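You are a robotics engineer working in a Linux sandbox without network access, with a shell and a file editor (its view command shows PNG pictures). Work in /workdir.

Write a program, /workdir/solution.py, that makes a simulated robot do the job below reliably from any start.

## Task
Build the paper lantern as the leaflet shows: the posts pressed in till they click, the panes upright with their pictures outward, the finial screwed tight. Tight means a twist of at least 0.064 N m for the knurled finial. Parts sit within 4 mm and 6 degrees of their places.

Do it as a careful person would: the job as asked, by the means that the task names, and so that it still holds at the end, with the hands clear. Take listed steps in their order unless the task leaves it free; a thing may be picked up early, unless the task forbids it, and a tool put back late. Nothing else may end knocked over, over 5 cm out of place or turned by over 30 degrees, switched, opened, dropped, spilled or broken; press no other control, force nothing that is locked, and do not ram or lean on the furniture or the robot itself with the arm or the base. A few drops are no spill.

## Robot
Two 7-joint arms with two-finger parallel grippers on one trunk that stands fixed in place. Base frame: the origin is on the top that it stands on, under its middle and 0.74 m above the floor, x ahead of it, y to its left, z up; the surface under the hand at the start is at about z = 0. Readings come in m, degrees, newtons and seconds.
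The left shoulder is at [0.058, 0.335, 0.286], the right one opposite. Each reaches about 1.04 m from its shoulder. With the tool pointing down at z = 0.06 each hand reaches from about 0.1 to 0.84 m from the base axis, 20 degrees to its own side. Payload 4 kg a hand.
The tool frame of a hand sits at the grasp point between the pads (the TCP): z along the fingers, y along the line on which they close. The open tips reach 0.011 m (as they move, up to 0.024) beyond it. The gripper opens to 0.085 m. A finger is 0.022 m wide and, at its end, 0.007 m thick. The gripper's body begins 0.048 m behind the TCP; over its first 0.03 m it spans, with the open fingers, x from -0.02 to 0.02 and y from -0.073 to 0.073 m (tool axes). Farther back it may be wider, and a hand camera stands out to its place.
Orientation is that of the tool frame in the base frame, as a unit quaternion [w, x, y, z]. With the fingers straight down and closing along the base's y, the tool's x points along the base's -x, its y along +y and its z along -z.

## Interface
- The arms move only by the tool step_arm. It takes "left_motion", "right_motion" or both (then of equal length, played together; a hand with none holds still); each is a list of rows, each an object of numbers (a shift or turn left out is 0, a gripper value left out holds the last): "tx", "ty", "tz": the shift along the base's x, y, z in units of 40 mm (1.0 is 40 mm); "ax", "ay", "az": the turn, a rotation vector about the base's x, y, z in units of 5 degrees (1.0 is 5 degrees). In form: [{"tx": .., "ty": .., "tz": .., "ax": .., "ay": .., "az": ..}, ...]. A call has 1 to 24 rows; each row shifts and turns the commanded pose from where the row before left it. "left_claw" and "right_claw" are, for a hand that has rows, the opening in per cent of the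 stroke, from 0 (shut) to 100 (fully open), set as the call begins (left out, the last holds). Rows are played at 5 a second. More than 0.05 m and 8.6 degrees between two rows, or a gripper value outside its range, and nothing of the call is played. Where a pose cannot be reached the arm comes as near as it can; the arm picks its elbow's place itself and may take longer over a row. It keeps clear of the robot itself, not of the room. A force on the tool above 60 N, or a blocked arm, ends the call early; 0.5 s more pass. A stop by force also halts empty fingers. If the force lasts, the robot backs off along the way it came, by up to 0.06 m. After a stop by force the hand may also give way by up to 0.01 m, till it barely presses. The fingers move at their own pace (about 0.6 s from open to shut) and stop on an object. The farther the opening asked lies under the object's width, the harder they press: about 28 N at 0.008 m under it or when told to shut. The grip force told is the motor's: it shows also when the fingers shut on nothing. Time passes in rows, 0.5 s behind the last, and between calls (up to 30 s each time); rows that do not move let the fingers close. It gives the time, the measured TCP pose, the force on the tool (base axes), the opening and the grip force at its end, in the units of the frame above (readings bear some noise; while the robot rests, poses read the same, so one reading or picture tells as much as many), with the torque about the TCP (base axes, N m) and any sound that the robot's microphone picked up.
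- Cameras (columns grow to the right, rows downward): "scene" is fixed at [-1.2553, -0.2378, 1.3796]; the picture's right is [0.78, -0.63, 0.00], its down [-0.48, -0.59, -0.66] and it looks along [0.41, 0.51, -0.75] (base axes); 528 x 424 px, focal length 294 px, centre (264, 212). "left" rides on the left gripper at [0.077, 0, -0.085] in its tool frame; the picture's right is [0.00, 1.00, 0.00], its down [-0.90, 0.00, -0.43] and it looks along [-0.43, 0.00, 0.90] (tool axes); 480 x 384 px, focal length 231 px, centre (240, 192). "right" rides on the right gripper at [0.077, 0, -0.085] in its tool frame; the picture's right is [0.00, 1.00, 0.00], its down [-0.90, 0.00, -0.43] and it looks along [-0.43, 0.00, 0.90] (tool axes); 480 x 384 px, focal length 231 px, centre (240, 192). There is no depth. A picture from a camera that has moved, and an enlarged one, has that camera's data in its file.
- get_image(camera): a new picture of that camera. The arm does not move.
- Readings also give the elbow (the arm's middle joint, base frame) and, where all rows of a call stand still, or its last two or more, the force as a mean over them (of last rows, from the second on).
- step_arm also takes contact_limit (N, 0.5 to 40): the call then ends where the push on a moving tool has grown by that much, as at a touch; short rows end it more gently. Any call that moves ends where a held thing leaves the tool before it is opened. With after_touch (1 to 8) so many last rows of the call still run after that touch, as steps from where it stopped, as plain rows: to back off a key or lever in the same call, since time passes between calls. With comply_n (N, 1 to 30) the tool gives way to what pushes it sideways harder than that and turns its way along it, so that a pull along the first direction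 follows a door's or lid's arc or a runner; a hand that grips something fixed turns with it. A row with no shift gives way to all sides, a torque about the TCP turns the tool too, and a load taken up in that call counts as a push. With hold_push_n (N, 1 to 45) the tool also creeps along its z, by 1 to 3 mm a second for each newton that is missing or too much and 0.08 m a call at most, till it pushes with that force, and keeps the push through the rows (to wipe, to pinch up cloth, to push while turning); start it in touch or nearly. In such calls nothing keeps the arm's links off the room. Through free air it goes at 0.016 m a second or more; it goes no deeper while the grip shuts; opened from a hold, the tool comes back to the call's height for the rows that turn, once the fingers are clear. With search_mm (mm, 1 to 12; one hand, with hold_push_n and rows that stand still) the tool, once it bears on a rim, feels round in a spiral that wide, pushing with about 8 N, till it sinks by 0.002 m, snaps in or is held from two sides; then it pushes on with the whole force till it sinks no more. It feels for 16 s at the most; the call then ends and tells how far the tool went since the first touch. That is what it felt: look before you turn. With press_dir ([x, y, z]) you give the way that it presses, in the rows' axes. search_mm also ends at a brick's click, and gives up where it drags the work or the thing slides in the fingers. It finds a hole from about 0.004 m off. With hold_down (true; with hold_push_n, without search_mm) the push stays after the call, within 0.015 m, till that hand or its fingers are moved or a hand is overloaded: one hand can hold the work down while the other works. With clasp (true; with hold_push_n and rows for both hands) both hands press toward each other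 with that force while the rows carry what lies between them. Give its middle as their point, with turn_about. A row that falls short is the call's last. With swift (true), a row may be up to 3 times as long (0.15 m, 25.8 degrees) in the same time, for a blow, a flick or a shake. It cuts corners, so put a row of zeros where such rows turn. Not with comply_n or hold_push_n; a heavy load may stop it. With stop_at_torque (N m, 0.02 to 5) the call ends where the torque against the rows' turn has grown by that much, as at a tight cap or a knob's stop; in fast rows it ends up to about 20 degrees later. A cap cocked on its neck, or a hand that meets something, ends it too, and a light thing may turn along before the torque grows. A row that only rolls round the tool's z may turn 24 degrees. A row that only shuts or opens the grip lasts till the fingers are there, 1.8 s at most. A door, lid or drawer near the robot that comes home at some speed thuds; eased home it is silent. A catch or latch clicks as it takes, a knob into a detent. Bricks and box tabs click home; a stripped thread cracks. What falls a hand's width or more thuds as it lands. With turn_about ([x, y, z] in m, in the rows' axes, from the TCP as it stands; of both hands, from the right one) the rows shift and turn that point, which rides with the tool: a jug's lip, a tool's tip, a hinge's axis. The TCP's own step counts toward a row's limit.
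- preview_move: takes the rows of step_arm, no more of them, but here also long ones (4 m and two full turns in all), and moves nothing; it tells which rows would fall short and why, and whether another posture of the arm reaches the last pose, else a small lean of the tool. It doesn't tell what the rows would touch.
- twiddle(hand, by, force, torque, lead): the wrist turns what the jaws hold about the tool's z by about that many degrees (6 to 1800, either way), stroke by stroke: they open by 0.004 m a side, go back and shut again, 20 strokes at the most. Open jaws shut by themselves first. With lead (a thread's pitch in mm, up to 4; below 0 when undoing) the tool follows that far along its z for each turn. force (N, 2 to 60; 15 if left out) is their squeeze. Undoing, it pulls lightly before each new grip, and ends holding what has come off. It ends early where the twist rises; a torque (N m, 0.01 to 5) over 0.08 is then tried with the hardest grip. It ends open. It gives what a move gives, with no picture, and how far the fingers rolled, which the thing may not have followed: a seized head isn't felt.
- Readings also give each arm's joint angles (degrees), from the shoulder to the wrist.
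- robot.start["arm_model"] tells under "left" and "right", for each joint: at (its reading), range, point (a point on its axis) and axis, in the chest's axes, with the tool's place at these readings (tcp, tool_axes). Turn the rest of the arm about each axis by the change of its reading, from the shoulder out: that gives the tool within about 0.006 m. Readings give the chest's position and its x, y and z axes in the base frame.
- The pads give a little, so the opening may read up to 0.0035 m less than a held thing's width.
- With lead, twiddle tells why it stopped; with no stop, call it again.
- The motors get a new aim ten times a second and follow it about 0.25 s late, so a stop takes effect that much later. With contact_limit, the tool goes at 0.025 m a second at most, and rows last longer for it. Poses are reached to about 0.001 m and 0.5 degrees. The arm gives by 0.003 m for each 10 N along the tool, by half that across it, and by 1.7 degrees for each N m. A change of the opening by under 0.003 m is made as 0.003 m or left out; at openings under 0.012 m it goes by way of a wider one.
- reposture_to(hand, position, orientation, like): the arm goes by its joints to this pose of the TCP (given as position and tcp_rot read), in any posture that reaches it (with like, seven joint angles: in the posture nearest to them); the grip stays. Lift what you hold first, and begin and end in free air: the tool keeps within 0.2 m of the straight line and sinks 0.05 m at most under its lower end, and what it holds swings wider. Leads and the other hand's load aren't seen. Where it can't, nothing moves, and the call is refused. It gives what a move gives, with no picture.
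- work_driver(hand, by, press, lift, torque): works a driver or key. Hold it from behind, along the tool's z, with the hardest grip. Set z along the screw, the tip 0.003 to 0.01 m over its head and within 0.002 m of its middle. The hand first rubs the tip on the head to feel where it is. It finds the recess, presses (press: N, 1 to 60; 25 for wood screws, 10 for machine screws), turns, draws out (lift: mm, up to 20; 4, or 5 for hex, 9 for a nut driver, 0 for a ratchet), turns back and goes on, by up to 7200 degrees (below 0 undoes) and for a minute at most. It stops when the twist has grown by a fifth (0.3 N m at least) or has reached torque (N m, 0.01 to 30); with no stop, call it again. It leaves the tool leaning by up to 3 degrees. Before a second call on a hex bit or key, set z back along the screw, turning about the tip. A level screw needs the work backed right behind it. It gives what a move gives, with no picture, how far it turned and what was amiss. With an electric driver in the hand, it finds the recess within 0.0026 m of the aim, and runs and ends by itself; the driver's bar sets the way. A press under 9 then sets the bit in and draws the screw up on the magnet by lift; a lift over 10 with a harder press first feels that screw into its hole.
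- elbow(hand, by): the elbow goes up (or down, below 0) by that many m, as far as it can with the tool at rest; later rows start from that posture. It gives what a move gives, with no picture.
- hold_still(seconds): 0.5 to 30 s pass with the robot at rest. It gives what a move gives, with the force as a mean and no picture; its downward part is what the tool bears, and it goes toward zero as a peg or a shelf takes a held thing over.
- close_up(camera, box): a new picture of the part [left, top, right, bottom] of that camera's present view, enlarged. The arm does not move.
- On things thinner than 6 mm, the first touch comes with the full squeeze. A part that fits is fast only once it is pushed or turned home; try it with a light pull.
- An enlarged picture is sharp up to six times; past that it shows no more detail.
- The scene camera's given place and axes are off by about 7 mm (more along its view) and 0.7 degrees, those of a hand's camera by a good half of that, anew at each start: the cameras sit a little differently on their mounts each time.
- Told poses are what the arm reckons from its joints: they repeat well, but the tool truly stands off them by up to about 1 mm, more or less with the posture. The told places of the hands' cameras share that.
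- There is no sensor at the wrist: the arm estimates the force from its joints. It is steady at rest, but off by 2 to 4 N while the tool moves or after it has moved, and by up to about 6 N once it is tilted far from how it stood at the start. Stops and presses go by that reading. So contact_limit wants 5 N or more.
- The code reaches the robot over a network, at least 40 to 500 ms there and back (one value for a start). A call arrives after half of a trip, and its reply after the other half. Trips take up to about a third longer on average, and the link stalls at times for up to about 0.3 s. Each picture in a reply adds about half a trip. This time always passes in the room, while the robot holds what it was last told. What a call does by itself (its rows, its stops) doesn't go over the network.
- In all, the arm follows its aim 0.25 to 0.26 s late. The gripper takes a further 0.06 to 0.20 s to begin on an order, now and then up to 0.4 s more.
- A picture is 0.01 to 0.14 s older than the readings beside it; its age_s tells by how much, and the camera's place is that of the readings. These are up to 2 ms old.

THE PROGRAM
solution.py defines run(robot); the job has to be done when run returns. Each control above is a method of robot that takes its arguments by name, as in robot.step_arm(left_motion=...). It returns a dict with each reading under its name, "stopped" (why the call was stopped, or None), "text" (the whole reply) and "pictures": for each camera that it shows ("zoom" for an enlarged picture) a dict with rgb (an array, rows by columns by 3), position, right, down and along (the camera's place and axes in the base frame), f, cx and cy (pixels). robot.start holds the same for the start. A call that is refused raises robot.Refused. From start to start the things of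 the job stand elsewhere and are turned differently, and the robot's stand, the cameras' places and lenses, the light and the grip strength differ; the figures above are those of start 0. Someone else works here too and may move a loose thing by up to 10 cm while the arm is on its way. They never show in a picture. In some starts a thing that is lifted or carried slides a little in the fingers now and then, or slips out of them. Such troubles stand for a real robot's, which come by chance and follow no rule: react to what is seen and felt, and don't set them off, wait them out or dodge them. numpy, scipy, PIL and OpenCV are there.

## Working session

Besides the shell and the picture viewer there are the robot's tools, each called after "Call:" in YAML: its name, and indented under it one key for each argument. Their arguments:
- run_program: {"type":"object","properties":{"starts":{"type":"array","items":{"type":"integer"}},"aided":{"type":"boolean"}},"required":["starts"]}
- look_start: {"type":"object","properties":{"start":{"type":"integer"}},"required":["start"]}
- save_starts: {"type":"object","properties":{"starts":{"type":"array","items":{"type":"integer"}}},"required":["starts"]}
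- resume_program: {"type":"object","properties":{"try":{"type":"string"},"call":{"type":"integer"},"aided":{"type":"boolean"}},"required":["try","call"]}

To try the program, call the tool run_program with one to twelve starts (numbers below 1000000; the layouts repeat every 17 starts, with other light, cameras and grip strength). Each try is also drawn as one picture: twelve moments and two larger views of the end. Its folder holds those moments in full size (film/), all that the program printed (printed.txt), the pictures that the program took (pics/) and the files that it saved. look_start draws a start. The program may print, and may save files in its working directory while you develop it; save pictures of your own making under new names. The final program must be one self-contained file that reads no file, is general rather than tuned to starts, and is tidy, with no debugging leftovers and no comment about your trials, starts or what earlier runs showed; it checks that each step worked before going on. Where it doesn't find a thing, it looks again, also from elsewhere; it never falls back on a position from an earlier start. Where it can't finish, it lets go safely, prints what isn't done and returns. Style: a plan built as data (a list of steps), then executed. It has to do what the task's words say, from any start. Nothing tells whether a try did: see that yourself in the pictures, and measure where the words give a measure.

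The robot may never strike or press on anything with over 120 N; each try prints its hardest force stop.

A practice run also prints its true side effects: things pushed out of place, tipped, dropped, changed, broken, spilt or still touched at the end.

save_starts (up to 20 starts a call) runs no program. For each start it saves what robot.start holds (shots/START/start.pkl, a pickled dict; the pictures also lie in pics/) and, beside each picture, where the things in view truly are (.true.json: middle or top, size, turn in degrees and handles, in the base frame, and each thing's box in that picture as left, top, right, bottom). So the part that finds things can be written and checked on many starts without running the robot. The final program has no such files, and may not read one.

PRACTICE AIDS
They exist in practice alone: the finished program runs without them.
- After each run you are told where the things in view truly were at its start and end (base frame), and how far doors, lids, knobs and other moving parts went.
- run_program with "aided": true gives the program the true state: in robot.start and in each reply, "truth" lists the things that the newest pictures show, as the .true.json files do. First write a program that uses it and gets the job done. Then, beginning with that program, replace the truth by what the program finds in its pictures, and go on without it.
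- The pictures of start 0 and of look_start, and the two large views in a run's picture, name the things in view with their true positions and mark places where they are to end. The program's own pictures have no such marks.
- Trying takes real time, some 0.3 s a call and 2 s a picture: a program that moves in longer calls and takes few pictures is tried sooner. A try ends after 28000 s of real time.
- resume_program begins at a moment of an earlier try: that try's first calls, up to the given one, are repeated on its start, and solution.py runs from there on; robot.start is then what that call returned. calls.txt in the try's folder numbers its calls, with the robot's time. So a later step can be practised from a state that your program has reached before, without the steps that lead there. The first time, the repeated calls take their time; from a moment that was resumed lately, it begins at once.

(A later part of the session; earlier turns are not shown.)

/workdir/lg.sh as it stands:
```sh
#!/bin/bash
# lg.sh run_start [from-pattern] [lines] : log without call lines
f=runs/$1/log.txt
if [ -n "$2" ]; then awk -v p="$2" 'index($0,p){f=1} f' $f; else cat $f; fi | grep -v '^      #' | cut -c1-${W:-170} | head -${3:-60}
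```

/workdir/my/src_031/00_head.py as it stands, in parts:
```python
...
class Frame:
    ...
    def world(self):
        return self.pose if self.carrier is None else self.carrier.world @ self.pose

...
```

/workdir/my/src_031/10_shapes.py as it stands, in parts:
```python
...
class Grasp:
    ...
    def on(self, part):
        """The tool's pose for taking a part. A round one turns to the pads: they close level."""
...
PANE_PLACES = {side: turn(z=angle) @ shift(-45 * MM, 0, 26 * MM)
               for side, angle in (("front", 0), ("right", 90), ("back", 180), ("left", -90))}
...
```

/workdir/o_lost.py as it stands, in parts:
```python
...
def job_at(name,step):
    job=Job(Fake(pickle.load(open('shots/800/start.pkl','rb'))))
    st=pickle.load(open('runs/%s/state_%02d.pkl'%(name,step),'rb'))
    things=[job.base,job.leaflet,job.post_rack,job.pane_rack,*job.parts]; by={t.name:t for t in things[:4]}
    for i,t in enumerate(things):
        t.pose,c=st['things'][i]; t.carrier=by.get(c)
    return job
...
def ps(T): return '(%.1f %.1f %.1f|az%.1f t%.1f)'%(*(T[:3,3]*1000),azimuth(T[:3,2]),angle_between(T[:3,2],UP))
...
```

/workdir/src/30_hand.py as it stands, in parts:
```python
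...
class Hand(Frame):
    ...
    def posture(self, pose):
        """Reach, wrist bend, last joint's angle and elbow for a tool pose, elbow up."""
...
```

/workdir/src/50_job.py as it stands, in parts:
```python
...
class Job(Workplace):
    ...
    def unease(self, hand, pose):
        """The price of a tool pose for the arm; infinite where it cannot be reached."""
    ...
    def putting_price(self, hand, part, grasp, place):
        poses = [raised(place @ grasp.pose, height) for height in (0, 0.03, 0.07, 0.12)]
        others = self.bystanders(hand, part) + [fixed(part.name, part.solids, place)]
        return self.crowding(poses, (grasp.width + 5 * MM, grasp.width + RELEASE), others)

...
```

```bash
cd /workdir; grep -n -B14 -A8 "did not arrive" runs/031_start239/log.txt | cut -c1-200; echo; grep -n -B14 -A8 "did not arrive" runs/031_start242/log.txt | cut -c1-200
```

```text
233-      #225 t441.8 step l n2  P[175.6, -94.5, 135.5] F[-0.1, 0.6, 0.8] w40.3/0 J44,38,-47,101,33,55,21 
234-   home_in [-0.4 -1.2  0.9] -> [ 0.  -0.1 -0.5] ang 0.12
235-   fit054 t442 post 0.90 (174.7 -95.0 11.2|y53.5 t0.4) | post[0,0.2,0.2,0,0,-0.4] cpu0.0
236-      #227 t444.6 step l n4 {'left_claw': 0.0} P[175.7, -94.4, 135.3] F[-0.3, 0.6, 0.9] w17.9/24 J44,38,-47,101,33,55,21 
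237-      #229 t446.9 step l n5  P[174.4, -95.1, 165.7] F[0.5, -0.5, -0.5] w17.9/24 J43,36,-49,99,30,60,23 
238-      #231 t449.4 step l n6  P[253.5, 55.3, 292.7] F[0.3, 0.5, -0.3] w17.9/23 J12,9,-49,103,8,71,27 
239-   fit055 t449 base 0.78 (299.1 100.3 0.9|y-0.2 t0.2) post 0.92  post 0.90  post 0.00  | base[0.1,0.4,0,0,0,0] cpu0.1
240-      #233 t455.9 step l n24 {'contact_limit': 8.0} P[254.1, 55.1, 174.8] F[-0.6, -0.3, -0.7] w17.9/24 J20,20,-44,117,18,50,17 
241-      #234 t457.2 step l n2 {'contact_limit': 8.0} P[254.2, 55.1, 165.7] F[1.1, -0.1, 0.1] w17.9/23 J21,21,-43,118,19,49,16 
242-      #235 t458.2 step l n1  P[254.2, 55.2, 166.0] F[1.1, -0.1, 0.1] w17.9/24 J20,21,-44,118,19,49,16 
243-      #237 preview: right : row 3, 4, 5, 6, 7, 8, 9, 10 (row 3: joint 6 at its end; short by 0.067 m and 21.0 degrees; another pos
244-      #238 preview: right : row 1, 2, 3, 4, 5, 6, 7, 8, 9, 10, 11 (row 1: joint 6 at its end; short by 0.081 m and 0.0 degrees; an
245-      #240 t466.8 step r n24 {'right_claw': 100.0} P[135.8, -37.7, 304.5] F[0.4, 0.1, 2.2] w85.1/0 J-35,-29,-74,106,-28,84,68 
246-      #241 t472.3 step r n12 {'right_claw': 100.0} P[64.8, 123.6, 269.7] F[0.1, -0.7, -0.1] w85.1/0 J-62,-31,-146,79,2,80,72 
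247:   TROUBLE t472 the right hand did not arrive: out of reach
248-      #243 t475.5 step l n9  P[253.9, 55.6, 283.6] F[-1.1, -0.4, -1.1] w17.9/24 J12,10,-50,104,8,69,27 
249-      #245 t477.3 step l n2  P[253.6, 55.5, 293.5] F[-0.4, 0.9, -1.1] w17.9/24 J11,9,-50,103,7,71,27 
250-   fit056 t477 base 0.79 (299.0 100.3 0.9|y-0.2 t0.2) post 0.92  post 0.88  post 0.00  | base[-0.1,0,0,0,0,0] cpu0.1
251-      #247 t483.7 step l n24 {'contact_limit': 8.0} P[253.8, 55.6, 176.0] F[0.2, 0.9, -1.1] w17.9/24 J19,19,-45,117,18,50,16 
252-      #248 t485.0 step l n2 {'contact_limit': 8.0} P[253.7, 55.4, 166.2] F[-0.4, 1.0, -0.7] w17.9/24 J20,20,-44,118,19,48,15 
253-      #249 t486.1 step l n1  P[253.7, 55.5, 165.9] F[-0.4, 1.1, -0.5] w17.9/24 J20,20,-44,118,19,48,15 
254-   meas057 t486 post 0.89 (253.4 55.2 42.6|y89.4 t0.6) 0.00/0.89/0.81/0.89/0.60/0.65 inhand [0.0, -0.3, -0.8] [0.2, -0.3, 0.2] base (298.6 100.5 0.8|y-0.2 t0.1) views 2
255-      #252 t490.7 step l n4  P[254.3, 56.5, 152.9] F[-1.6, 1.0, -1.0] w17.9/24 J20,22,-43,119,20,46,14 

78-   grasp finial left pick (65.2 -137.5 29.2|y-56.4 t150.0) strain 0.00 place (410.0 -502.5 23.1|y-90.0 t120.0) strain 0.46 cpu2.3
79-      #69 t138.2 step l n12 {'left_claw': 54.1} P[84.6, -166.1, 90.7] F[2.2, -0.2, -3.1] w46.4/0 J72,60,-17,60,1,89,-29 
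80-   fit025 t138 finial 0.86 (52.7 -118.5 11.5|y-56.4 t90.0) | finia[0.3,-0.2,-0.2,0,0,0] cpu0.1
81-      #71 t140.3 step l n3  P[78.4, -155.9, 67.8] F[1.9, -0.1, -1.6] w46.4/0 J76,59,-9,64,-5,84,-25 
82-      #72 t141.2 step l n9 {'contact_limit': 9.0} P[78.4, -155.9, 67.6] F[1.8, -0.1, -1.7] w46.4/0 J76,59,-9,64,-5,84,-25 
83-      #73 t142.1 step l n2  P[78.4, -155.9, 67.6] F[1.8, -0.1, -1.6] w46.4/0 J76,59,-9,64,-5,84,-25 
84-      #74 t142.9 step l n2  P[78.4, -155.9, 67.6] F[1.8, -0.1, -1.6] w46.4/0 J76,59,-9,64,-5,84,-25 
85-      #75 t143.8 step l n2  P[78.4, -155.9, 67.6] F[1.8, -0.1, -1.6] w46.4/0 J76,59,-9,64,-5,84,-25 
86-      #76 t144.7 step l n2  P[78.4, -155.9, 67.6] F[1.8, -0.2, -1.7] w46.4/0 J76,59,-9,64,-5,84,-25 
87-   home_in [-12.9  18.2 -38.6] -> [-12.9  18.2 -38.6] ang 0.29
88-   fit026 t145 finial 0.86 (51.8 -117.4 11.3|y-56.0 t90.0) | finia[-0.8,1.1,-0.2,0,0,0.4] cpu0.1
89-      #78 t146.9 step l n4 {'left_claw': 0.0} P[78.4, -155.9, 67.6] F[1.8, -0.2, -1.6] w0.0/30 J76,59,-9,64,-5,84,-25 
90-      #79 t148.9 step l n4 {'left_claw': 54.1} P[78.4, -155.9, 67.5] F[1.9, -0.1, -1.6] w46.7/0 J76,59,-9,64,-5,84,-25 
91-      #80 t150.6 step l n5  P[97.3, -185.1, 129.1] F[1.1, 0.6, -1.4] w46.4/0 J76,59,-9,51,-5,97,-25 
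92:   TROUBLE t151 the left hand did not arrive: out of reach
93-      #82 t152.4 step l n5  P[97.6, -185.5, 185.3] F[1.6, 0.2, -2.8] w46.7/0 J76,56,-9,46,-5,104,-27 
94-      #84 t154.4 step l n4 {'left_claw': 100.0} P[83.5, -153.6, 118.7] F[-0.3, 0.3, -0.9] w85.1/0 J86,41,8,85,-14,65,-33 
95-      #87 t158.4 step l n13 {'left_claw': 100.0} P[25.5, -150.6, 118.6] F[0.5, -0.5, -1.1] w85.1/0 J92,41,-11,85,16,65,30 
96-   search finial (58.7 -124.6 0.0|y0.0 t0.0) 0.61
97-   search finial (51.5 -117.6 11.6|y-54.8 t90.0) 0.91
98-   search finial (62.6 -121.5 18.2|y54.8 t121.0) 0.79
99-   fit027 t158 finial 0.42 (57.2 -126.5 -0.1|y0.0 t0.0) | finia[-1.5,-1.9,-0.1,0,0,0] cpu0.1
100-   fit028 t158 finial 0.94 (52.5 -118.2 11.7|y-55.8 t90.0) | finia[0.7,-0.8,0,0,0,-1.0] cpu0.1
```

```bash
cd /workdir; W=200 ./lg.sh 031_start242 'STEP standing the finial' 70 | grep -v "search finial\|fit0"; sed -n 70,78p runs/031_start242/log.txt | cut -c1-220
```

```text
STEP standing the finial up t107 call 57
  > stand_aside finial t131
   grasp finial left pick (65.2 -137.5 29.2|y-56.4 t150.0) strain 0.00 place (410.0 -502.5 23.1|y-90.0 t120.0) strain 0.46 cpu2.3
   home_in [-12.9  18.2 -38.6] -> [-12.9  18.2 -38.6] ang 0.29
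   TROUBLE t151 the left hand did not arrive: out of reach
  > stand_aside finial t158
   grasp finial left pick (65.4 -137.3 29.1|y-55.8 t150.0) strain 0.00 place (410.0 -502.5 23.1|y-90.0 t120.0) strain 0.46 cpu2.1
   home_in [-0.3 -1.  -0. ] -> [-0.2  0.1  0. ] ang 0.07
STEP pressing in post 1 t213 call 116
   grasp post right pick (246.2 -280.8 133.8|y7.4 t165.0) strain 0.11 place (352.1 45.1 137.1|y0.3 t165.0) strain 0.00 cpu0.9
   home_in [ 0.2 -0.5 -0.7] -> [ 0.2 -0.5 -0.7] ang 0.46
   meas038 t235 post 0.87 (346.8 45.8 41.6|y0.0 t0.2) 0.00/0.89/0.90/0.90/0.66/0.66 inhand [1.4, -0.6, -0.5] [0.2, 0.2, -0.1] base (301.2 0.1 0.4|y0.2 t0.0) views 2
   home_in [-0.7  0.5  0.1] -> [-0.8  0.6  0.4] ang 0.30
STEP pressing in post 2 t251 call 144
   grasp post right pick (306.8 -333.7 134.8|y6.8 t179.9) strain 0.37 place (346.4 -44.7 138.3|y0.2 t180.0) strain 0.00 cpu0.9
   home_in [-0.4 -0.2  0.4] -> [-0.4 -0.2  0.4] ang 0.13
   meas042 t281 post 0.88 (345.9 -44.7 41.3|y0.2 t0.3) 0.00/0.88/0.80/0.86/0.68/0.60 inhand [-0.4, -0.2, -1.3] [-0.0, -0.2, 0.5] base (300.7 0.3 0.6|y0.4 t0.1) views 2
   home_in [-0.   0.7  0.9] -> [-0.   0.2 -0.1] ang 0.34
STEP pressing in post 3 t306 call 182
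   grasp post right pick (299.3 -274.2 134.7|y7.0 t180.0) strain 0.37 place (255.2 44.6 138.3|y0.3 t179.8) strain 0.00 cpu1.5
   home_in [0.2 0.  0.5] -> [0.2 0.  0.5] ang 0.20
   meas047 t337 post 0.84 (257.6 44.9 43.8|y0.2 t0.5) 0.00/0.84/0.85/0.83/0.64/0.64 inhand [-0.2, -0.7, -1.3] [0.4, -0.5, 0.3] base (301.1 0.1 0.5|y0.4 t0.2) views 2
   home_in [ 1.1 -0.  -0. ] -> [-0.1  0.1  0.2] ang 0.35
STEP pressing in post 4 t350 call 215
   grasp post right pick (253.6 -340.4 133.9|y7.4 t165.1) strain 0.11 place (262.9 -45.6 137.4|y0.5 t165.1) strain 0.00 cpu0.3
   home_in [-0.6  0.8  0.2] -> [ 0.2 -0.1  0.2] ang 0.28
   meas051 t382 post 0.86 (257.0 -44.4 41.8|y0.3 t0.7) 0.00/0.86/0.82/0.86/0.60/0.54 inhand [0.0, -0.3, -1.4] [0.3, -0.3, 0.2] base (300.9 0.7 1.1|y0.3 t0.3) views 2
   home_in [ 0.5  0.4 -0.1] -> [-0.2 -0.2 -0. ] ang 0.23
STEP setting in the tea light t398 call 247
   grasp tea light right pick (420.0 -36.0 30.0|y-0.0 t180.0) strain 0.00 place (300.9 0.4 51.0|y0.3 t179.7) strain 0.14 cpu3.0
   home_in [-0.1  0.   0.3] -> [-0.1  0.   0.3] ang 0.26
   meas055 t428 tea light 0.91 (300.8 -0.2 42.6|y-0.0 t0.4) 0.00/0.91/0.48/0.91/0.91/0.30 inhand [-0.2, -0.1, -0.5] [0.1, 0.1, 0.0] base (300.8 0.3 1.7|y0.2 t0.2) views 2
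      #66 t130.9 step l n13 {'left_claw': 100.0} P[48.7, -136.3, 126.5] F[1.3, 1.0, 0.5] w85.1/0 J73,33,-26,102,19,44,-9 
   search finial (62.0 -128.0 0.0|y0.0 t0.0) 0.67
   search finial (52.8 -119.0 11.6|y-54.8 t90.0) 0.87
   search finial (61.9 -122.9 18.2|y54.8 t121.0) 0.80
   fit022 t131 finial 0.44 (56.8 -124.5 -0.1|y0.0 t0.0) | finia[-5.2,3.5,-0.1,0,0,0] cpu0.1
   fit023 t131 finial 0.86 (52.4 -118.3 11.8|y-56.4 t90.0) | finia[-0.8,0.5,0.1,0,0,-1.6] cpu0.1
   fit024 t131 finial 0.34 (67.2 -123.6 18.4|y40.2 t121.0) | finia[2.8,1.5,0.2,0,0,-14.5] cpu0.1
  > stand_aside finial t131
   grasp finial left pick (65.2 -137.5 29.2|y-56.4 t150.0) strain 0.00 place (410.0 -502.5 23.1|y-90.0 t120.0) strain 0.46 cpu2.3
```

```bash
cd /workdir; grep -h "home_in" runs/0[23]*/log.txt | python3 -c "
import sys,re,numpy as np
v=[]
for l in sys.stdin:
    m=re.findall(r'\[([^\]]*)\]',l)
    a=np.array(m[1].split(),float); v.append(np.linalg.norm(a))
v=np.array(v); print(len(v), np.percentile(v,[50,90,99]), np.sort(v)[-15:])
"; grep "did not arrive" runs/0[23]*/log.txt | cut -c1-150; cat src/10_shapes.py | sed -n 150,334p
```

```text
1597 [0.54772256 0.86023253 1.17932068] [ 1.18743421  1.20415946  1.2083046   1.2083046   1.21243557  1.22065556
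  1.23693169  1.33416641  1.33790882  1.40712473  1.47309199  1.6583124
  1.94164878  3.33616546 44.58261993]
runs/023_start165/log.txt:   TROUBLE t156 the right hand did not arrive: stopped in row 6 (right hand): the force on the tool passed its limit at 75 N
runs/023_start165/log.txt:   TROUBLE t158 the right hand did not arrive: stopped in row 3 (right hand): the force on the tool passed its limit at 70 N
runs/023_start165/log.txt:   TROUBLE t160 the right hand did not arrive: stopped in row 3 (right hand): the force on the tool passed its limit at 74 N
runs/023_start165/log.txt:   TROUBLE t161 the right hand did not arrive: stopped in row 2 (right hand): the force on the tool passed its limit at 74 N
runs/023_start165/log.txt:   TROUBLE t162 the right hand did not arrive: stopped in row 2 (right hand): the force on the tool passed its limit at 96 N
runs/024_start163/log.txt:   TROUBLE t1114 the right hand did not arrive: out of reach
runs/024_start163/log.txt:   TROUBLE t1114 the right hand did not arrive: out of reach
runs/024_start163/log.txt:   TROUBLE t1115 the right hand did not arrive: out of reach
runs/024_start163/log.txt:   TROUBLE t1116 the right hand did not arrive: out of reach
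runs/024_start163/log.txt:   TROUBLE t1117 the right hand did not arrive: out of reach
runs/024_start163/log.txt:   TROUBLE t1118 the right hand did not arrive: out of reach
runs/024_start163/log.txt:   TROUBLE t1119 the right hand did not arrive: out of reach
runs/024_start163/log.txt:   TROUBLE t1119 the right hand did not arrive: out of reach
runs/024_start163/log.txt:   TROUBLE t1120 the right hand did not arrive: out of reach
runs/024_start163/log.txt:   TROUBLE t1121 the right hand did not arrive: out of reach
runs/024_start163/log.txt:   TROUBLE t1122 the right hand did not arrive: out of reach
runs/024_start163/log.txt:   TROUBLE t1123 the right hand did not arrive: out of reach
runs/024_start163/log.txt:   TROUBLE t1124 the right hand did not arrive: out of reach
runs/024_start163/log.txt:   TROUBLE t1124 the right hand did not arrive: out of reach
runs/024_start163/log.txt:   TROUBLE t1125 the right hand did not arrive: out of reach
runs/024_start163/log.txt:   TROUBLE t1126 the right hand did not arrive: out of reach
runs/025_start184/log.txt:   TROUBLE t974 the left hand did not arrive: stopped in row 1 (right hand): the held thing left the tool; the commanded pos
runs/025_start184/log.txt:   TROUBLE t1512 the left hand did not arrive: out of reach
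runs/025_start184/log.txt:   TROUBLE t1522 the right hand did not arrive: out of reach
runs/027_start210/log.txt:   TROUBLE t1048 the left hand did not arrive: stopped in row 1 (left hand): the held thing left the tool; the commanded pos
runs/028_start219/log.txt:   TROUBLE t291 the right hand did not arrive: stopped in row 1 (right hand): the held thing left the tool; the commanded po
runs/029_start224/log.txt:   TROUBLE t334 the right hand did not arrive: out of reach
runs/029_start228/log.txt:   TROUBLE t835 the left hand did not arrive: out of reach
runs/029_start228/log.txt:   TROUBLE t843 the left hand did not arrive: out of reach
runs/029_start228/log.txt:   TROUBLE t850 the left hand did not arrive: out of reach
runs/029_start228/log.txt:   TROUBLE t858 the left hand did not arrive: out of reach
runs/029_start228/log.txt:   TROUBLE t864 the left hand did not arrive: out of reach
runs/029_start228/log.txt:   TROUBLE t872 the left hand did not arrive: out of reach
runs/029_start228/log.txt:   TROUBLE t879 the left hand did not arrive: out of reach
runs/029_start228/log.txt:   TROUBLE t886 the left hand did not arrive: out of reach
runs/029_start228/log.txt:   TROUBLE t893 the left hand did not arrive: out of reach
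runs/029_start228/log.txt:   TROUBLE t900 the left hand did not arrive: out of reach
runs/029_start228/log.txt:   TROUBLE t905 the left hand did not arrive: out of reach
runs/029_start228/log.txt:   TROUBLE t911 the left hand did not arrive: out of reach
runs/029_start228/log.txt:   TROUBLE t916 the left hand did not arrive: out of reach
runs/029_start228/log.txt:   TROUBLE t922 the left hand did not arrive: out of reach
runs/029_start228/log.txt:   TROUBLE t927 the left hand did not arrive: out of reach
runs/029_start228/log.txt:   TROUBLE t932 the left hand did not arrive: out of reach
runs/029_start228/log.txt:   TROUBLE t938 the left hand did not arrive: out of reach
runs/029_start228/log.txt:   TROUBLE t943 the left hand did not arrive: out of reach
runs/029_start228/log.txt:   TROUBLE t949 the left hand did not arrive: out of reach
runs/029_start228/log.txt:   TROUBLE t954 the left hand did not arrive: out of reach
runs/030_start229/log.txt:   TROUBLE t589 the left hand did not arrive: out of reach
runs/030_start231/log.txt:   TROUBLE t838 the right hand did not arrive: stopped in row 13 (right hand): the arm was blocked (arm near the robot's bod
runs/030_start231/log.txt:   TROUBLE t883 the right hand did not arrive: out of reach
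runs/031_start239/log.txt:   TROUBLE t472 the right hand did not arrive: out of reach
runs/031_start242/log.txt:   TROUBLE t151 the left hand did not arrive: out of reach
class Part(Thing):
    """A thing to be fitted.

    It has grasps to fit it with, and passing ones that leave those free for the other hand.
    On the table it rests at one of its tilts. It is doubtful while it is not known which way
    round it is, and presumed while it is only thought to have dropped into its place.
    """

    def __init__(self, name, solids, period, tilts, grasps, passing=(), marks=()):
        super().__init__(name, solids, marks, period)
        self.grasps, self.passing = grasps, list(passing)
        self.steep_grasps = [grasp for grasp in grasps if grasp.pose[2, 2] < -0.999]
        self.rests = [self.resting(tilt) for tilt in tilts]
        self.grasp, self.doubtful, self.presumed = None, False, False

    @property
    def ready(self):
        """Whether a hand holds it as it is to be fitted."""
        return self.holder is not None and self.grasp in self.grasps and not self.doubtful

    def lost_near(self, place):
        return (self.pose is None and self.last_seen is not None
                and np.linalg.norm((self.last_seen - place[:3, 3])[:2]) < 0.015)

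    def grounded(self, attitude):
        """The part's pose in some attitude, on the table at the origin."""
        pose = shift(*-apply(attitude, self.centre)) @ attitude
        return raised(pose, -apply(pose, self.corners)[:, 2].min())

    def resting(self, tilt):
        return self.grounded(turn(y=tilt))

    def rough_grasps(self):
        """Grasps from all sides, however the part lies: the jaws turn and centre it."""
        found, floor = [], self.extent[:, 2].min()
        for heading, lean, aside in itertools.product(
                range(0, 360, 15), range(-45, 46, 15), (0.0, -0.015, 0.015)):
            attitude = pointing_down(heading, lean)
            across = (self.extent - self.middle) @ attitude[:3, 1]
            width = np.ptp(across) + 2 * abs(aside)
            tips = self.middle + (aside + (across.min() + across.max()) / 2) * attitude[:3, 1]
            spare = tips[2] - floor - 11 * MM * abs(attitude[2, 0]) - 3 * MM
            tool = shift(*tips) @ attitude @ shift(z=min(spare, 8 * MM) - tip_reach(0.024))
            found.append(Grasp(inverse(self.world) @ tool, width, abs(aside) / 0.015,
                               clasp=self.grasps[0].clasp, play=width - 15 * MM))
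        return found


class Pane(Part):
    """A pane; turned by one of its symmetries it keeps its outline."""

    def __init__(self, picture, paint):
        self.symmetries = [shift(z=52.25 * MM) @ flip @ shift(z=-52.25 * MM)
                           for flip in (turn(), turn(z=180), turn(y=180), turn(x=180))]
        holds = [(0, 90, 14), (10, 90, 14), (-10, 90, 14), (0, 96, 9), (10, 96, 9), (-10, 96, 9)]
        grasps = grasps_of(2.4, holds, (90, -90), range(-60, 61, 15))
        holds = [(0, 52.25 + along, 0) for along in (0, -14, 14, -28, 28)]
        passing = grasps_of(79.2, holds, (0, 180), (-90, 90), clasp=75 * MM, plunge=5 * MM)
        holds = [(28, 52.25, 8), (-28, 52.25, 8)]
        passing += grasps_of(2.4, holds, (90, -90), (-120, -90, -60, 60, 90, 120))
        upside_down = self.symmetries[3]
        passing += [dataclasses.replace(grasp, pose=upside_down @ grasp.pose) for grasp in grasps]
        solids = [block(1.2, 39.6, (0, 104.5), paint)]
        super().__init__(f"{picture} pane", solids, 180, (90,), grasps, grasps + passing)


def fixed(name, solids, pose=np.eye(4)):
    thing = Thing(name, solids)
    thing.pose = pose
    return thing


# Each part has its origin under its middle. The lantern's x points away from the white mark,
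# a pane's x away from its picture.
SOCKETS = [shift(x * MM, y * MM, 14 * MM) for x in (45, -45) for y in (45, -45)]
TEA_LIGHT_PLACE = shift(z=20 * MM)
PANE_PLACES = {side: turn(z=angle) @ shift(-45 * MM, 0, 26 * MM)
               for side, angle in (("front", 0), ("right", 90), ("back", 180), ("left", -90))}
ROOF_PLACE = shift(z=124 * MM)
FINIAL_LOOSE, FINIAL_HOME = shift(z=54 * MM), shift(z=48 * MM)
POST_SLOTS = [shift(x * MM, y * MM, 10 * MM) for x in (30, -30) for y in (30, -30)]
PANE_SLOTS = [shift(x * MM, y * MM, 6 * MM) for x in (39.7, -39.7) for y in (58, -58)]
SQUARE, ROUND, ALL_LEANS = range(0, 360, 90), range(0, 360, 30), range(-135, 136, 15)


def make_base():
    flat = (26.0, 26.05)
    marks = [block((-65.5, -55.5), 25, flat, "white"), disc(26, 20.5)]
    marks += [placed(block(6, 6, flat), at_height(socket, 0)) for socket in SOCKETS]
    return Thing("base", [block(66, 66, (0, 26), "brown")], marks, period=90)


def make_post():
    solids = [stack([(12, 9), (110, 9), (118, 7.5)], "dark wood"),
              block(5.5, 5.5, (0, 12), "light wood")]
    grasps = grasps_of(18, [(0, 98, 14), (0, 98, 5), (0, 98, -2)], SQUARE, range(-30, 31, 15))
    holds = [(0, z, depth) for depth in (6, 1) for z in (50, 34, 66, 22)]
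    passing = grasps_of(18, holds, SQUARE, (-110, -90, -65, 65, 90, 110))
    return Part("post", solids, 90, (90,), grasps, passing)


def make_tea_light():
    solids = [stack([(0, 19.1), (18.4, 19.1)], "white", 24),
              stack([(18.4, 2.2), (26, 4.9), (38, 0.8)], "brass", 12)]
    grasps = grasps_of(38, [(0, 13, 5.5)], range(0, 360, 15), ALL_LEANS, clasp=33 * MM)
    return Part("tea light", solids, 1, (0, 90, 133), grasps, marks=[disc(18.4, 19.1)])


def make_roof():
    solids = [stack([(12.7, 58.2), (30.5, 16)], "orange"), block(61.8, 61.8, (0, 12.7), "wood"),
              block(15.8, 15.8, (29.5, 48)), stack([(48, 3), (56.5, 3)], "brass", 8)]
    return Part("roof", solids, 90, (0,), grasps_of(32, [(0, 41, 7.5), (0, 41, 4)], SQUARE))


def make_finial():
    solids = [stack([(0, 11.75), (15.2, 11.75)], "brass", 24),
              stack([(16, 3.5), (22.5, 6.7), (26, 5.7), (31.8, 0.9)], "brass", 16)]
    grasps = grasps_of(24, [(0, 8, 5.5), (0, 13, 3.5), (0, 9, 1.5)], ROUND, ALL_LEANS)
    return Part("finial", solids, 1, (0, 90, 121), grasps, marks=[disc(15.2, 11.25)])


def make_post_rack():
    return Thing("post rack", [block(52, 52, (0, 22), "light wood")], period=90)


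def make_pane_rack():
    return Thing("pane rack", [block(58, 108, (0, 22), "light wood")], period=180)


def make_leaflet():
    corners = [(x, y, z) for y in (-210, 210) for x, z in ((-96, 0), (96, 0), (0, 265))]
    return Thing("leaflet", [Solid(np.array(corners) * MM, "paper")], period=180)


def make_mast():
    return fixed("mast", [stack([(0, 54), (80, 54)], sides=12), block((-120, 78), 30, (75, 118)),
                          block(22, 22, (100, 1000))])


def tip_reach(opening):
    """How far the finger tips reach beyond the TCP."""
    return float(np.interp(opening, [0, 0.02, 0.039, 0.06, STROKE], [24, 24, 22.4, 18.5, 11])) * MM


def gripper(opening):
    """The gripper's solids in the tool frame; the first two are its finger tips."""
    half, tip = opening / 2 / MM, tip_reach(opening) / MM
    knuckle = 61 + 13 * opening / STROKE
    finger = [(11, half, tip), (11, half + 7.5, tip), (11, half + 14, tip - 18),
              (11, half, tip - 38), (11, half + 14, tip - 38)]
    link = [(14, half + 4, tip - 36), (14, half + 17, tip - 30), (20, half + 33, tip - 46),
            (20, knuckle, -60), (20, knuckle, -95), (20, 10, -95), (20, 10, -55)]
    solids = [Solid([np.array([sx * x, sy * y, z]) * MM for x, y, z in part for sx in (-1, 1)])
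              for part in (finger, link) for sy in (-1, 1)]
    return solids + [block(20, 38, (-80, -48)), stack([(-78, 39), (-170, 46)], sides=12),
                     block((-53, -35), 18, (-120, -80)), block((62, 98), 14, (-120, -79)),
                     block((30, 76), 46, (-156, -124))]


@functools.cache
def gripper_dots(millimetres):
    """Points all over the hand at an opening, and the room that each of them wants."""
    solids = gripper(millimetres * MM) + [stack([(-170, 47), (-350, 47)], sides=10)]
    tips = np.vstack([solid.dots(5 * MM) for solid in solids[:2]])
    rest = np.vstack([solid.dots(11 * MM) for solid in solids[2:]])
    return np.vstack([tips, rest]), np.repeat([1.2 * MM, 5 * MM], [len(tips), len(rest)])


def room(points, obstacles):
    """How far each point is from the table and from the nearest obstacle."""
    gaps = points[:, 2].copy()
    for thing in obstacles:
        near = np.linalg.norm(points - thing.middle, axis=1) < thing.radius + 0.06
        if near.any():
            gaps[near] = np.minimum(gaps[near], thing.distance(points[near]))
    return gaps


def clearance(pose, opening, obstacles):
    """The room to spare around the whole hand, and around all but its finger tips."""
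    points, wanted = gripper_dots(round(opening / MM))
    spare = room(apply(pose, points), obstacles) - wanted
    return spare.min(), spare[wanted > 2 * MM].min()
```

```bash
cd /workdir; cat o_lost.py | head -60; cat ed.py; cat devtail.py | head -150
```

```text
# offline cases of dropped parts
import glob,pickle,numpy as np,cv2,time,sys,re,os,json
exec(''.join(open(f).read() for f in sorted(glob.glob('src/*.py'))))
import off
class Fake:
    class Refused(Exception): pass
    def __init__(s,start): s.start=start
def job_at(name,step):
    job=Job(Fake(pickle.load(open('shots/800/start.pkl','rb'))))
    st=pickle.load(open('runs/%s/state_%02d.pkl'%(name,step),'rb'))
    things=[job.base,job.leaflet,job.post_rack,job.pane_rack,*job.parts]; by={t.name:t for t in things[:4]}
    for i,t in enumerate(things):
        t.pose,c=st['things'][i]; t.carrier=by.get(c)
    return job
def views_of(name,ns):
    r=off.Run(name); out=[]
    for n in ns:
        v=r.view(n); out.append(View(off.picture(r.pic[n]),Frame(v.lens.pose),[fixed('g',gripper(v.opening),v.tool)],v.table_tint))
    return out,r
def sheet(views,thing,others,name='my/a.png'):
    ims=[]
    for v in views:
        im=v.rgb[...,::-1].astype(np.uint8).copy(); o=Outline(v,thing,others,3*MM)
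        if o.count:
            for p,w in zip(o.pixels,o.match(.4*MM)[1]):
                x,y=np.rint(p).astype(int); im[y:y+2,x:x+2]=(0,255,0) if w>.2 else (255,0,255)
        ims.append(im)
    return ims
def ps(T): return '(%.1f %.1f %.1f|az%.1f t%.1f)'%(*(T[:3,3]*1000),azimuth(T[:3,2]),angle_between(T[:3,2],UP))
if __name__=='__main__':
    for name in('023_start156','023_start157','023_start161','023_start162','023_start163'):
        r=off.Run(name); L=open(r.dir+'/log.txt').read().split('\n')
        print(name,[(l.split()[1:5],l.split()[-1]) for l in L if l.startswith('STEP')][-2:],[(n,os.path.basename(f)[4]) for n,f in r.pic.items()][-26:] if name!='023_start161' else [(n,os.path.basename(f)[4]) for n,f in r.pic.items() if 380<n<450])
    for name,ns,pts in(('023_start157',[215],[]),):
        pass
def sub(f,a,b,n=1):
    s=open(f).read(); assert s.count(a)>=1,(f,a)
    if n==1: assert s.count(a)==1,(f,a,s.count(a))
    open(f,'w').write(s.replace(a,b))
H,S,V,A,W,J=['src/%s.py'%n for n in('00_head','10_shapes','20_sight','30_hand','40_scene','50_job')]


# ================= development logging (not part of the final program)
import pickle as _pk, os as _os, time as _time, traceback as _tb
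_LOG=open('log.txt','w'); _J=[None]; _N=[0]; _TR={}
def _p(*a): print(*a,file=_LOG,flush=True)
def _ps(T): return '(%.1f %.1f %.1f|y%.1f t%.1f)'%(*(T[:3,3]*1000),azimuth(T[:3,0]),angle_between(T[:3,2],UP))
def _t(): return 't%.0f'%_J[0].rig.reply['time'] if _J[0] else ''
class _Proxy:
    def __init__(s,r): s._r=r; s.start=r.start; s.Refused=r.Refused; s.n=0
    def __getattr__(s,k):
        f=getattr(s._r,k)
        def g(**a):
            s.n+=1
            r=f(**a)
            for t in r.get('truth') or []: _TR.setdefault(t['name'],{})[s.n]=_TR.get(t['name'],{}).get(s.n,[])+[t]
            if k=='preview_move':
                if 'fall short' in r['text']: _p('      #%d preview:'%s.n,r['text'].replace('\n',' ').replace(' (1 is at the shoulder)','').replace('hand would fall short','')[:110])
            elif k not in('get_image','close_up'):
                h='left' if 'left_motion' in a or a.get('hand')=='left' else 'right'
                extra=' | '.join(l for l in r['text'].split('\n') if not l.startswith(('left','right','chest','truth','time')))
                opt={k_:(round(v,1) if isinstance(v,float) else v) for k_,v in a.items() if 'motion' not in k_ and k_!='press_dir'}
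                _p('      #%d t%.1f %s %s n%d %s P%s F%s w%.1f/%.0f J%s %s'%(s.n,r['time'],k[:4],h[0],len(a.get(h+'_motion',[])),opt or '',np.round(np.array(r[h+'_position'])*1000,1).tolist(),r[h+'_wrist_force'],r[h+'_grip_width']*1000,r[h+'_grasp_force'],','.join('%.0f'%v for v in r[h+'_joint angles']),extra[:420]))
            return r
        return g
def _draw(view,things,others):
    im=view.rgb[...,::-1].astype(np.uint8).copy()
    for t in things:
        o=Outline(view,t,[u for u in dict.fromkeys([*things,*others]) if u is not t],3*MM)
        if o.count:
            for p,w in zip(o.pixels,o.match(.4*MM)[1]):
                x,y=np.rint(p).astype(int); im[y:y+2,x:x+2]=(0,255,0) if w>.2 else (255,0,255)
    return cv2.rotate(im,cv2.ROTATE_180)
def _plain(f): return None if f is None else f.world
_fit=fit
def fit(views,things,unknowns,others=(),reach=6*MM,slack=.8*MM):
    _N[0]+=1; t0=_time.process_time()
    _os.makedirs('fits',exist_ok=True)
    sup=_fit(views,things,unknowns,others,reach,slack)
    _p('   fit%03d %s'%(_N[0],_t()),' '.join('%s %.2f %s'%(t.name,sup[t],_ps(t.world) if i==0 else '') for i,t in enumerate(things)),'|',' '.join('%s%s'%(getattr(u.frame,'name',type(u.frame).__name__)[:5],(u.value*u.spread).round(1).tolist()) for u in unknowns if u.spread.max()>.45).replace(', ',',').replace('-0.0','0').replace('0.0','0'),'cpu%.1f'%(_time.process_time()-t0))
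    try: cv2.imwrite('fits/%03d.jpg'%_N[0],np.hstack([_draw(v,things,others) for v in views[:4]]),[1,92])
    except Exception as e: _p('draw failed',e)
    return sup
_ms=Job.measure
def _measure(self,hand,views):
    global fit
    keep=fit; rec=[]
    def quiet(*a,**k):
        r=_fit(*a,**k); rec.append('%.2f'%r.get(hand.held,0)); return r
    fit=quiet
    try: r=_ms(self,hand,views)
    finally: fit=keep
    _N[0]+=1; part=hand.held; marks=self.anchor()[1]; o,sp=difference(inverse(part.grasp.pose),part.pose)
    _p('   meas%03d %s'%(_N[0],_t()),part.name,'%.2f'%r,_ps(part.world),'/'.join(rec),'inhand',(o*1000).round(1).tolist(),sp.round(1).tolist(),'base',_ps(self.base.pose),'views',len(views))
    cv2.imwrite('fits/%03d.jpg'%_N[0],np.hstack([_draw(v,[part,*marks],self.known()) for v in views[:4]]),[1,92])
    return r
Job.measure=_measure
_td=Workplace.track_down
def _track(self,part,views,centre,radius,*a):
    global fit
    keep=fit; fit=_fit; t0=_time.process_time()
    try: r=_td(self,part,views,centre,radius,*a)
    finally: fit=keep
    _N[0]+=1; ok=part.pose is not None
    _p('   track%03d %s'%(_N[0],_t()),part.name,'%.2f'%r,ok and _ps(part.world),ok and (part.middle*1000).round(),'r%.2f views %d call %d cpu%.1f'%(radius,len(views),self.rig.robot.n,_time.process_time()-t0),'true',[(t['centre'],t.get('tilt')) for k,h in _TR.items() if part.name.split()[-1] in k and part.name.split()[0] in k and 'rack' not in k and h for t in h[max(h)] if t.get('tilt',0)>5])
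    cv2.imwrite('fits/%03d.jpg'%_N[0],np.hstack([_draw(v,[part]*ok,self.known()) for v in views[:4]]),[1,92])
    return r
Workplace.track_down=_track
def _noted(name):
    f=getattr(Job,name)
    def g(self,x,*a):
        _p('  >',name,getattr(x,'name',''),_t()); r=f(self,x,*a)
        if name=='read_picture': _p('   snow doubtful',x.doubtful,_ps(x.world))
        return r
    setattr(Job,name,g)
for _n in('drag_clear','hand_round','present','regroove','stand_aside','lay_aside','fish_out','put_away','read_picture'): _noted(_n)
_search=search
def search(views,thing,rest,centre,radius,others):
    r=_search(views,thing,rest,centre,radius,others); _p('   search',thing.name,_ps(r[0]),'%.2f'%r[1]); return r
_carry=carry_out
def carry_out(job,name,action,*a):
    _J[0]=job; _p('STEP',name,_t(),'call',job.rig.robot.n)
    st={}
    for i,t in enumerate([job.base,job.leaflet,job.post_rack,job.pane_rack,*job.parts]):
        st[i]=(t.pose,None if t.carrier is None else t.carrier.name)
    _pk.dump(dict(things=st,hands=[(h.lens.pose,h.table_tint,h.mount) for h in job.rig.hands],start={k:v for k,v in job.rig.robot.start.items() if k=='arm_model'},call=job.rig.robot.n),open('state_%02d.pkl'%([s[0] for s in _PLAN]+['letting go']).index(name),'wb'))
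    return _carry(job,name,action,*a)
_PLAN=list(PLAN)
_cg=Job.grasp_plans
def _choose(self,part,grasps,places):
    t0=_time.process_time()
    for r in _cg(self,part,grasps,places):
        g=r[1].pose
        _p('   grasp',part.name,r[0].name,'pick',_ps(part.world@g),'strain %.2f'%r[0].strain(part.world@g),'place',_ps(r[2]@g),'strain %.2f'%r[0].strain(r[2]@g),'cpu%.1f'%(_time.process_time()-t0)); yield r
Job.grasp_plans=_choose
_hi=Hand.home_in
def _home(self,goal,point,tol):
    m0=apply(goal,point)-apply(self.pose,point); _hi(self,goal,point,tol)
    _p('   home_in',(m0*1000).round(1),'->',((apply(goal,point)-apply(self.pose,point))*1000).round(1),'ang %.2f'%gap(goal,self.pose)[1])
Hand.home_in=_home
_ch=Terrain.chart
def _chart(self,views,things):
    _ch(self,views,things)
    im=np.dstack([self.bare*160,self.clutter*200+self.bare*90,np.minimum(self.height*800,255)]).astype(np.uint8)
    for t in things+_J[0].rig.stand: im[t.distance(self.grid+.012*UP)<0]=255
    cv2.imwrite('terrain.png',cv2.resize(im.transpose(1,0,2)[::-1,::-1],None,fx=2,fy=2,interpolation=0))
Terrain.chart=_chart
_ti=Trouble.__init__
def _tinit(self,*a): Exception.__init__(self,*a); _p('   TROUBLE',_t(),*a)
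Trouble.__init__=_tinit
_run=run
def run(robot):
    try: _run(_Proxy(robot))
    finally:
        _p('END',_t()); _pk.dump(_TR,open('truth.pkl','wb'))
```

```bash
cd /workdir; cat > o_234.py <<'E'
from o_lost import *
job=job_at('031_start234',13)
pane=job.panes['tree']; print(ps(pane.world),pane.carrier.name)
place=job.base.world@PANE_PLACES['right']
hand=job.rig.hands[0]
for g in pane.grasps:
    t=g.on(pane)
    if np.linalg.norm(t[:3,3]-[.1607,.3299,.1113])<.004:
        print(ps(t),job.unease(hand,place@g.pose),job.putting_price(hand,pane,g,place),hand.posture(place@g.pose)[:3],ps(place@g.pose))
E
python3 o_234.py
```

```text
(153.0 321.8 4.7|az-22.9 t2.9) pane rack
(160.0 326.9 113.6|az-110.5 t150.2) 1.1965664693623608 0.8078209398546788 (np.float64(0.30384789497097947), 37.80607630299289, np.float64(-132.57276293534096)) (243.5 55.6 136.3|az0.0 t149.7)
(160.7 329.9 111.3|az-108.4 t135.3) 2.276373566924509 inf (np.float64(0.289901165057427), 49.24558042517143, np.float64(-160.41821932032457)) (240.4 55.6 133.9|az0.1 t134.7)
(161.2 332.3 108.2|az-107.2 t120.3) inf inf (np.float64(0.2945242958018983), 61.01678679697105, np.float64(-177.56439826557144)) (238.0 55.6 130.8|az0.1 t119.7)
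(161.2 332.3 108.2|az-107.2 t120.3) 2.2799659457153783 inf (np.float64(0.29452429580189843), 61.01678679697109, np.float64(2.4356017344285283)) (238.0 55.6 130.8|az0.1 t119.7)
(160.7 329.9 111.3|az-108.4 t135.3) 1.7624410636074002 inf (np.float64(0.28990116505742697), 49.24558042517144, np.float64(19.58178067967543)) (240.4 55.6 133.9|az0.1 t134.7)
(160.0 326.9 113.6|az-110.5 t150.2) 1.0336496131937263 0.8078209398546788 (np.float64(0.30384789497097947), 37.80607630299288, np.float64(47.42723706465906)) (243.5 55.6 136.3|az0.0 t149.7)
```

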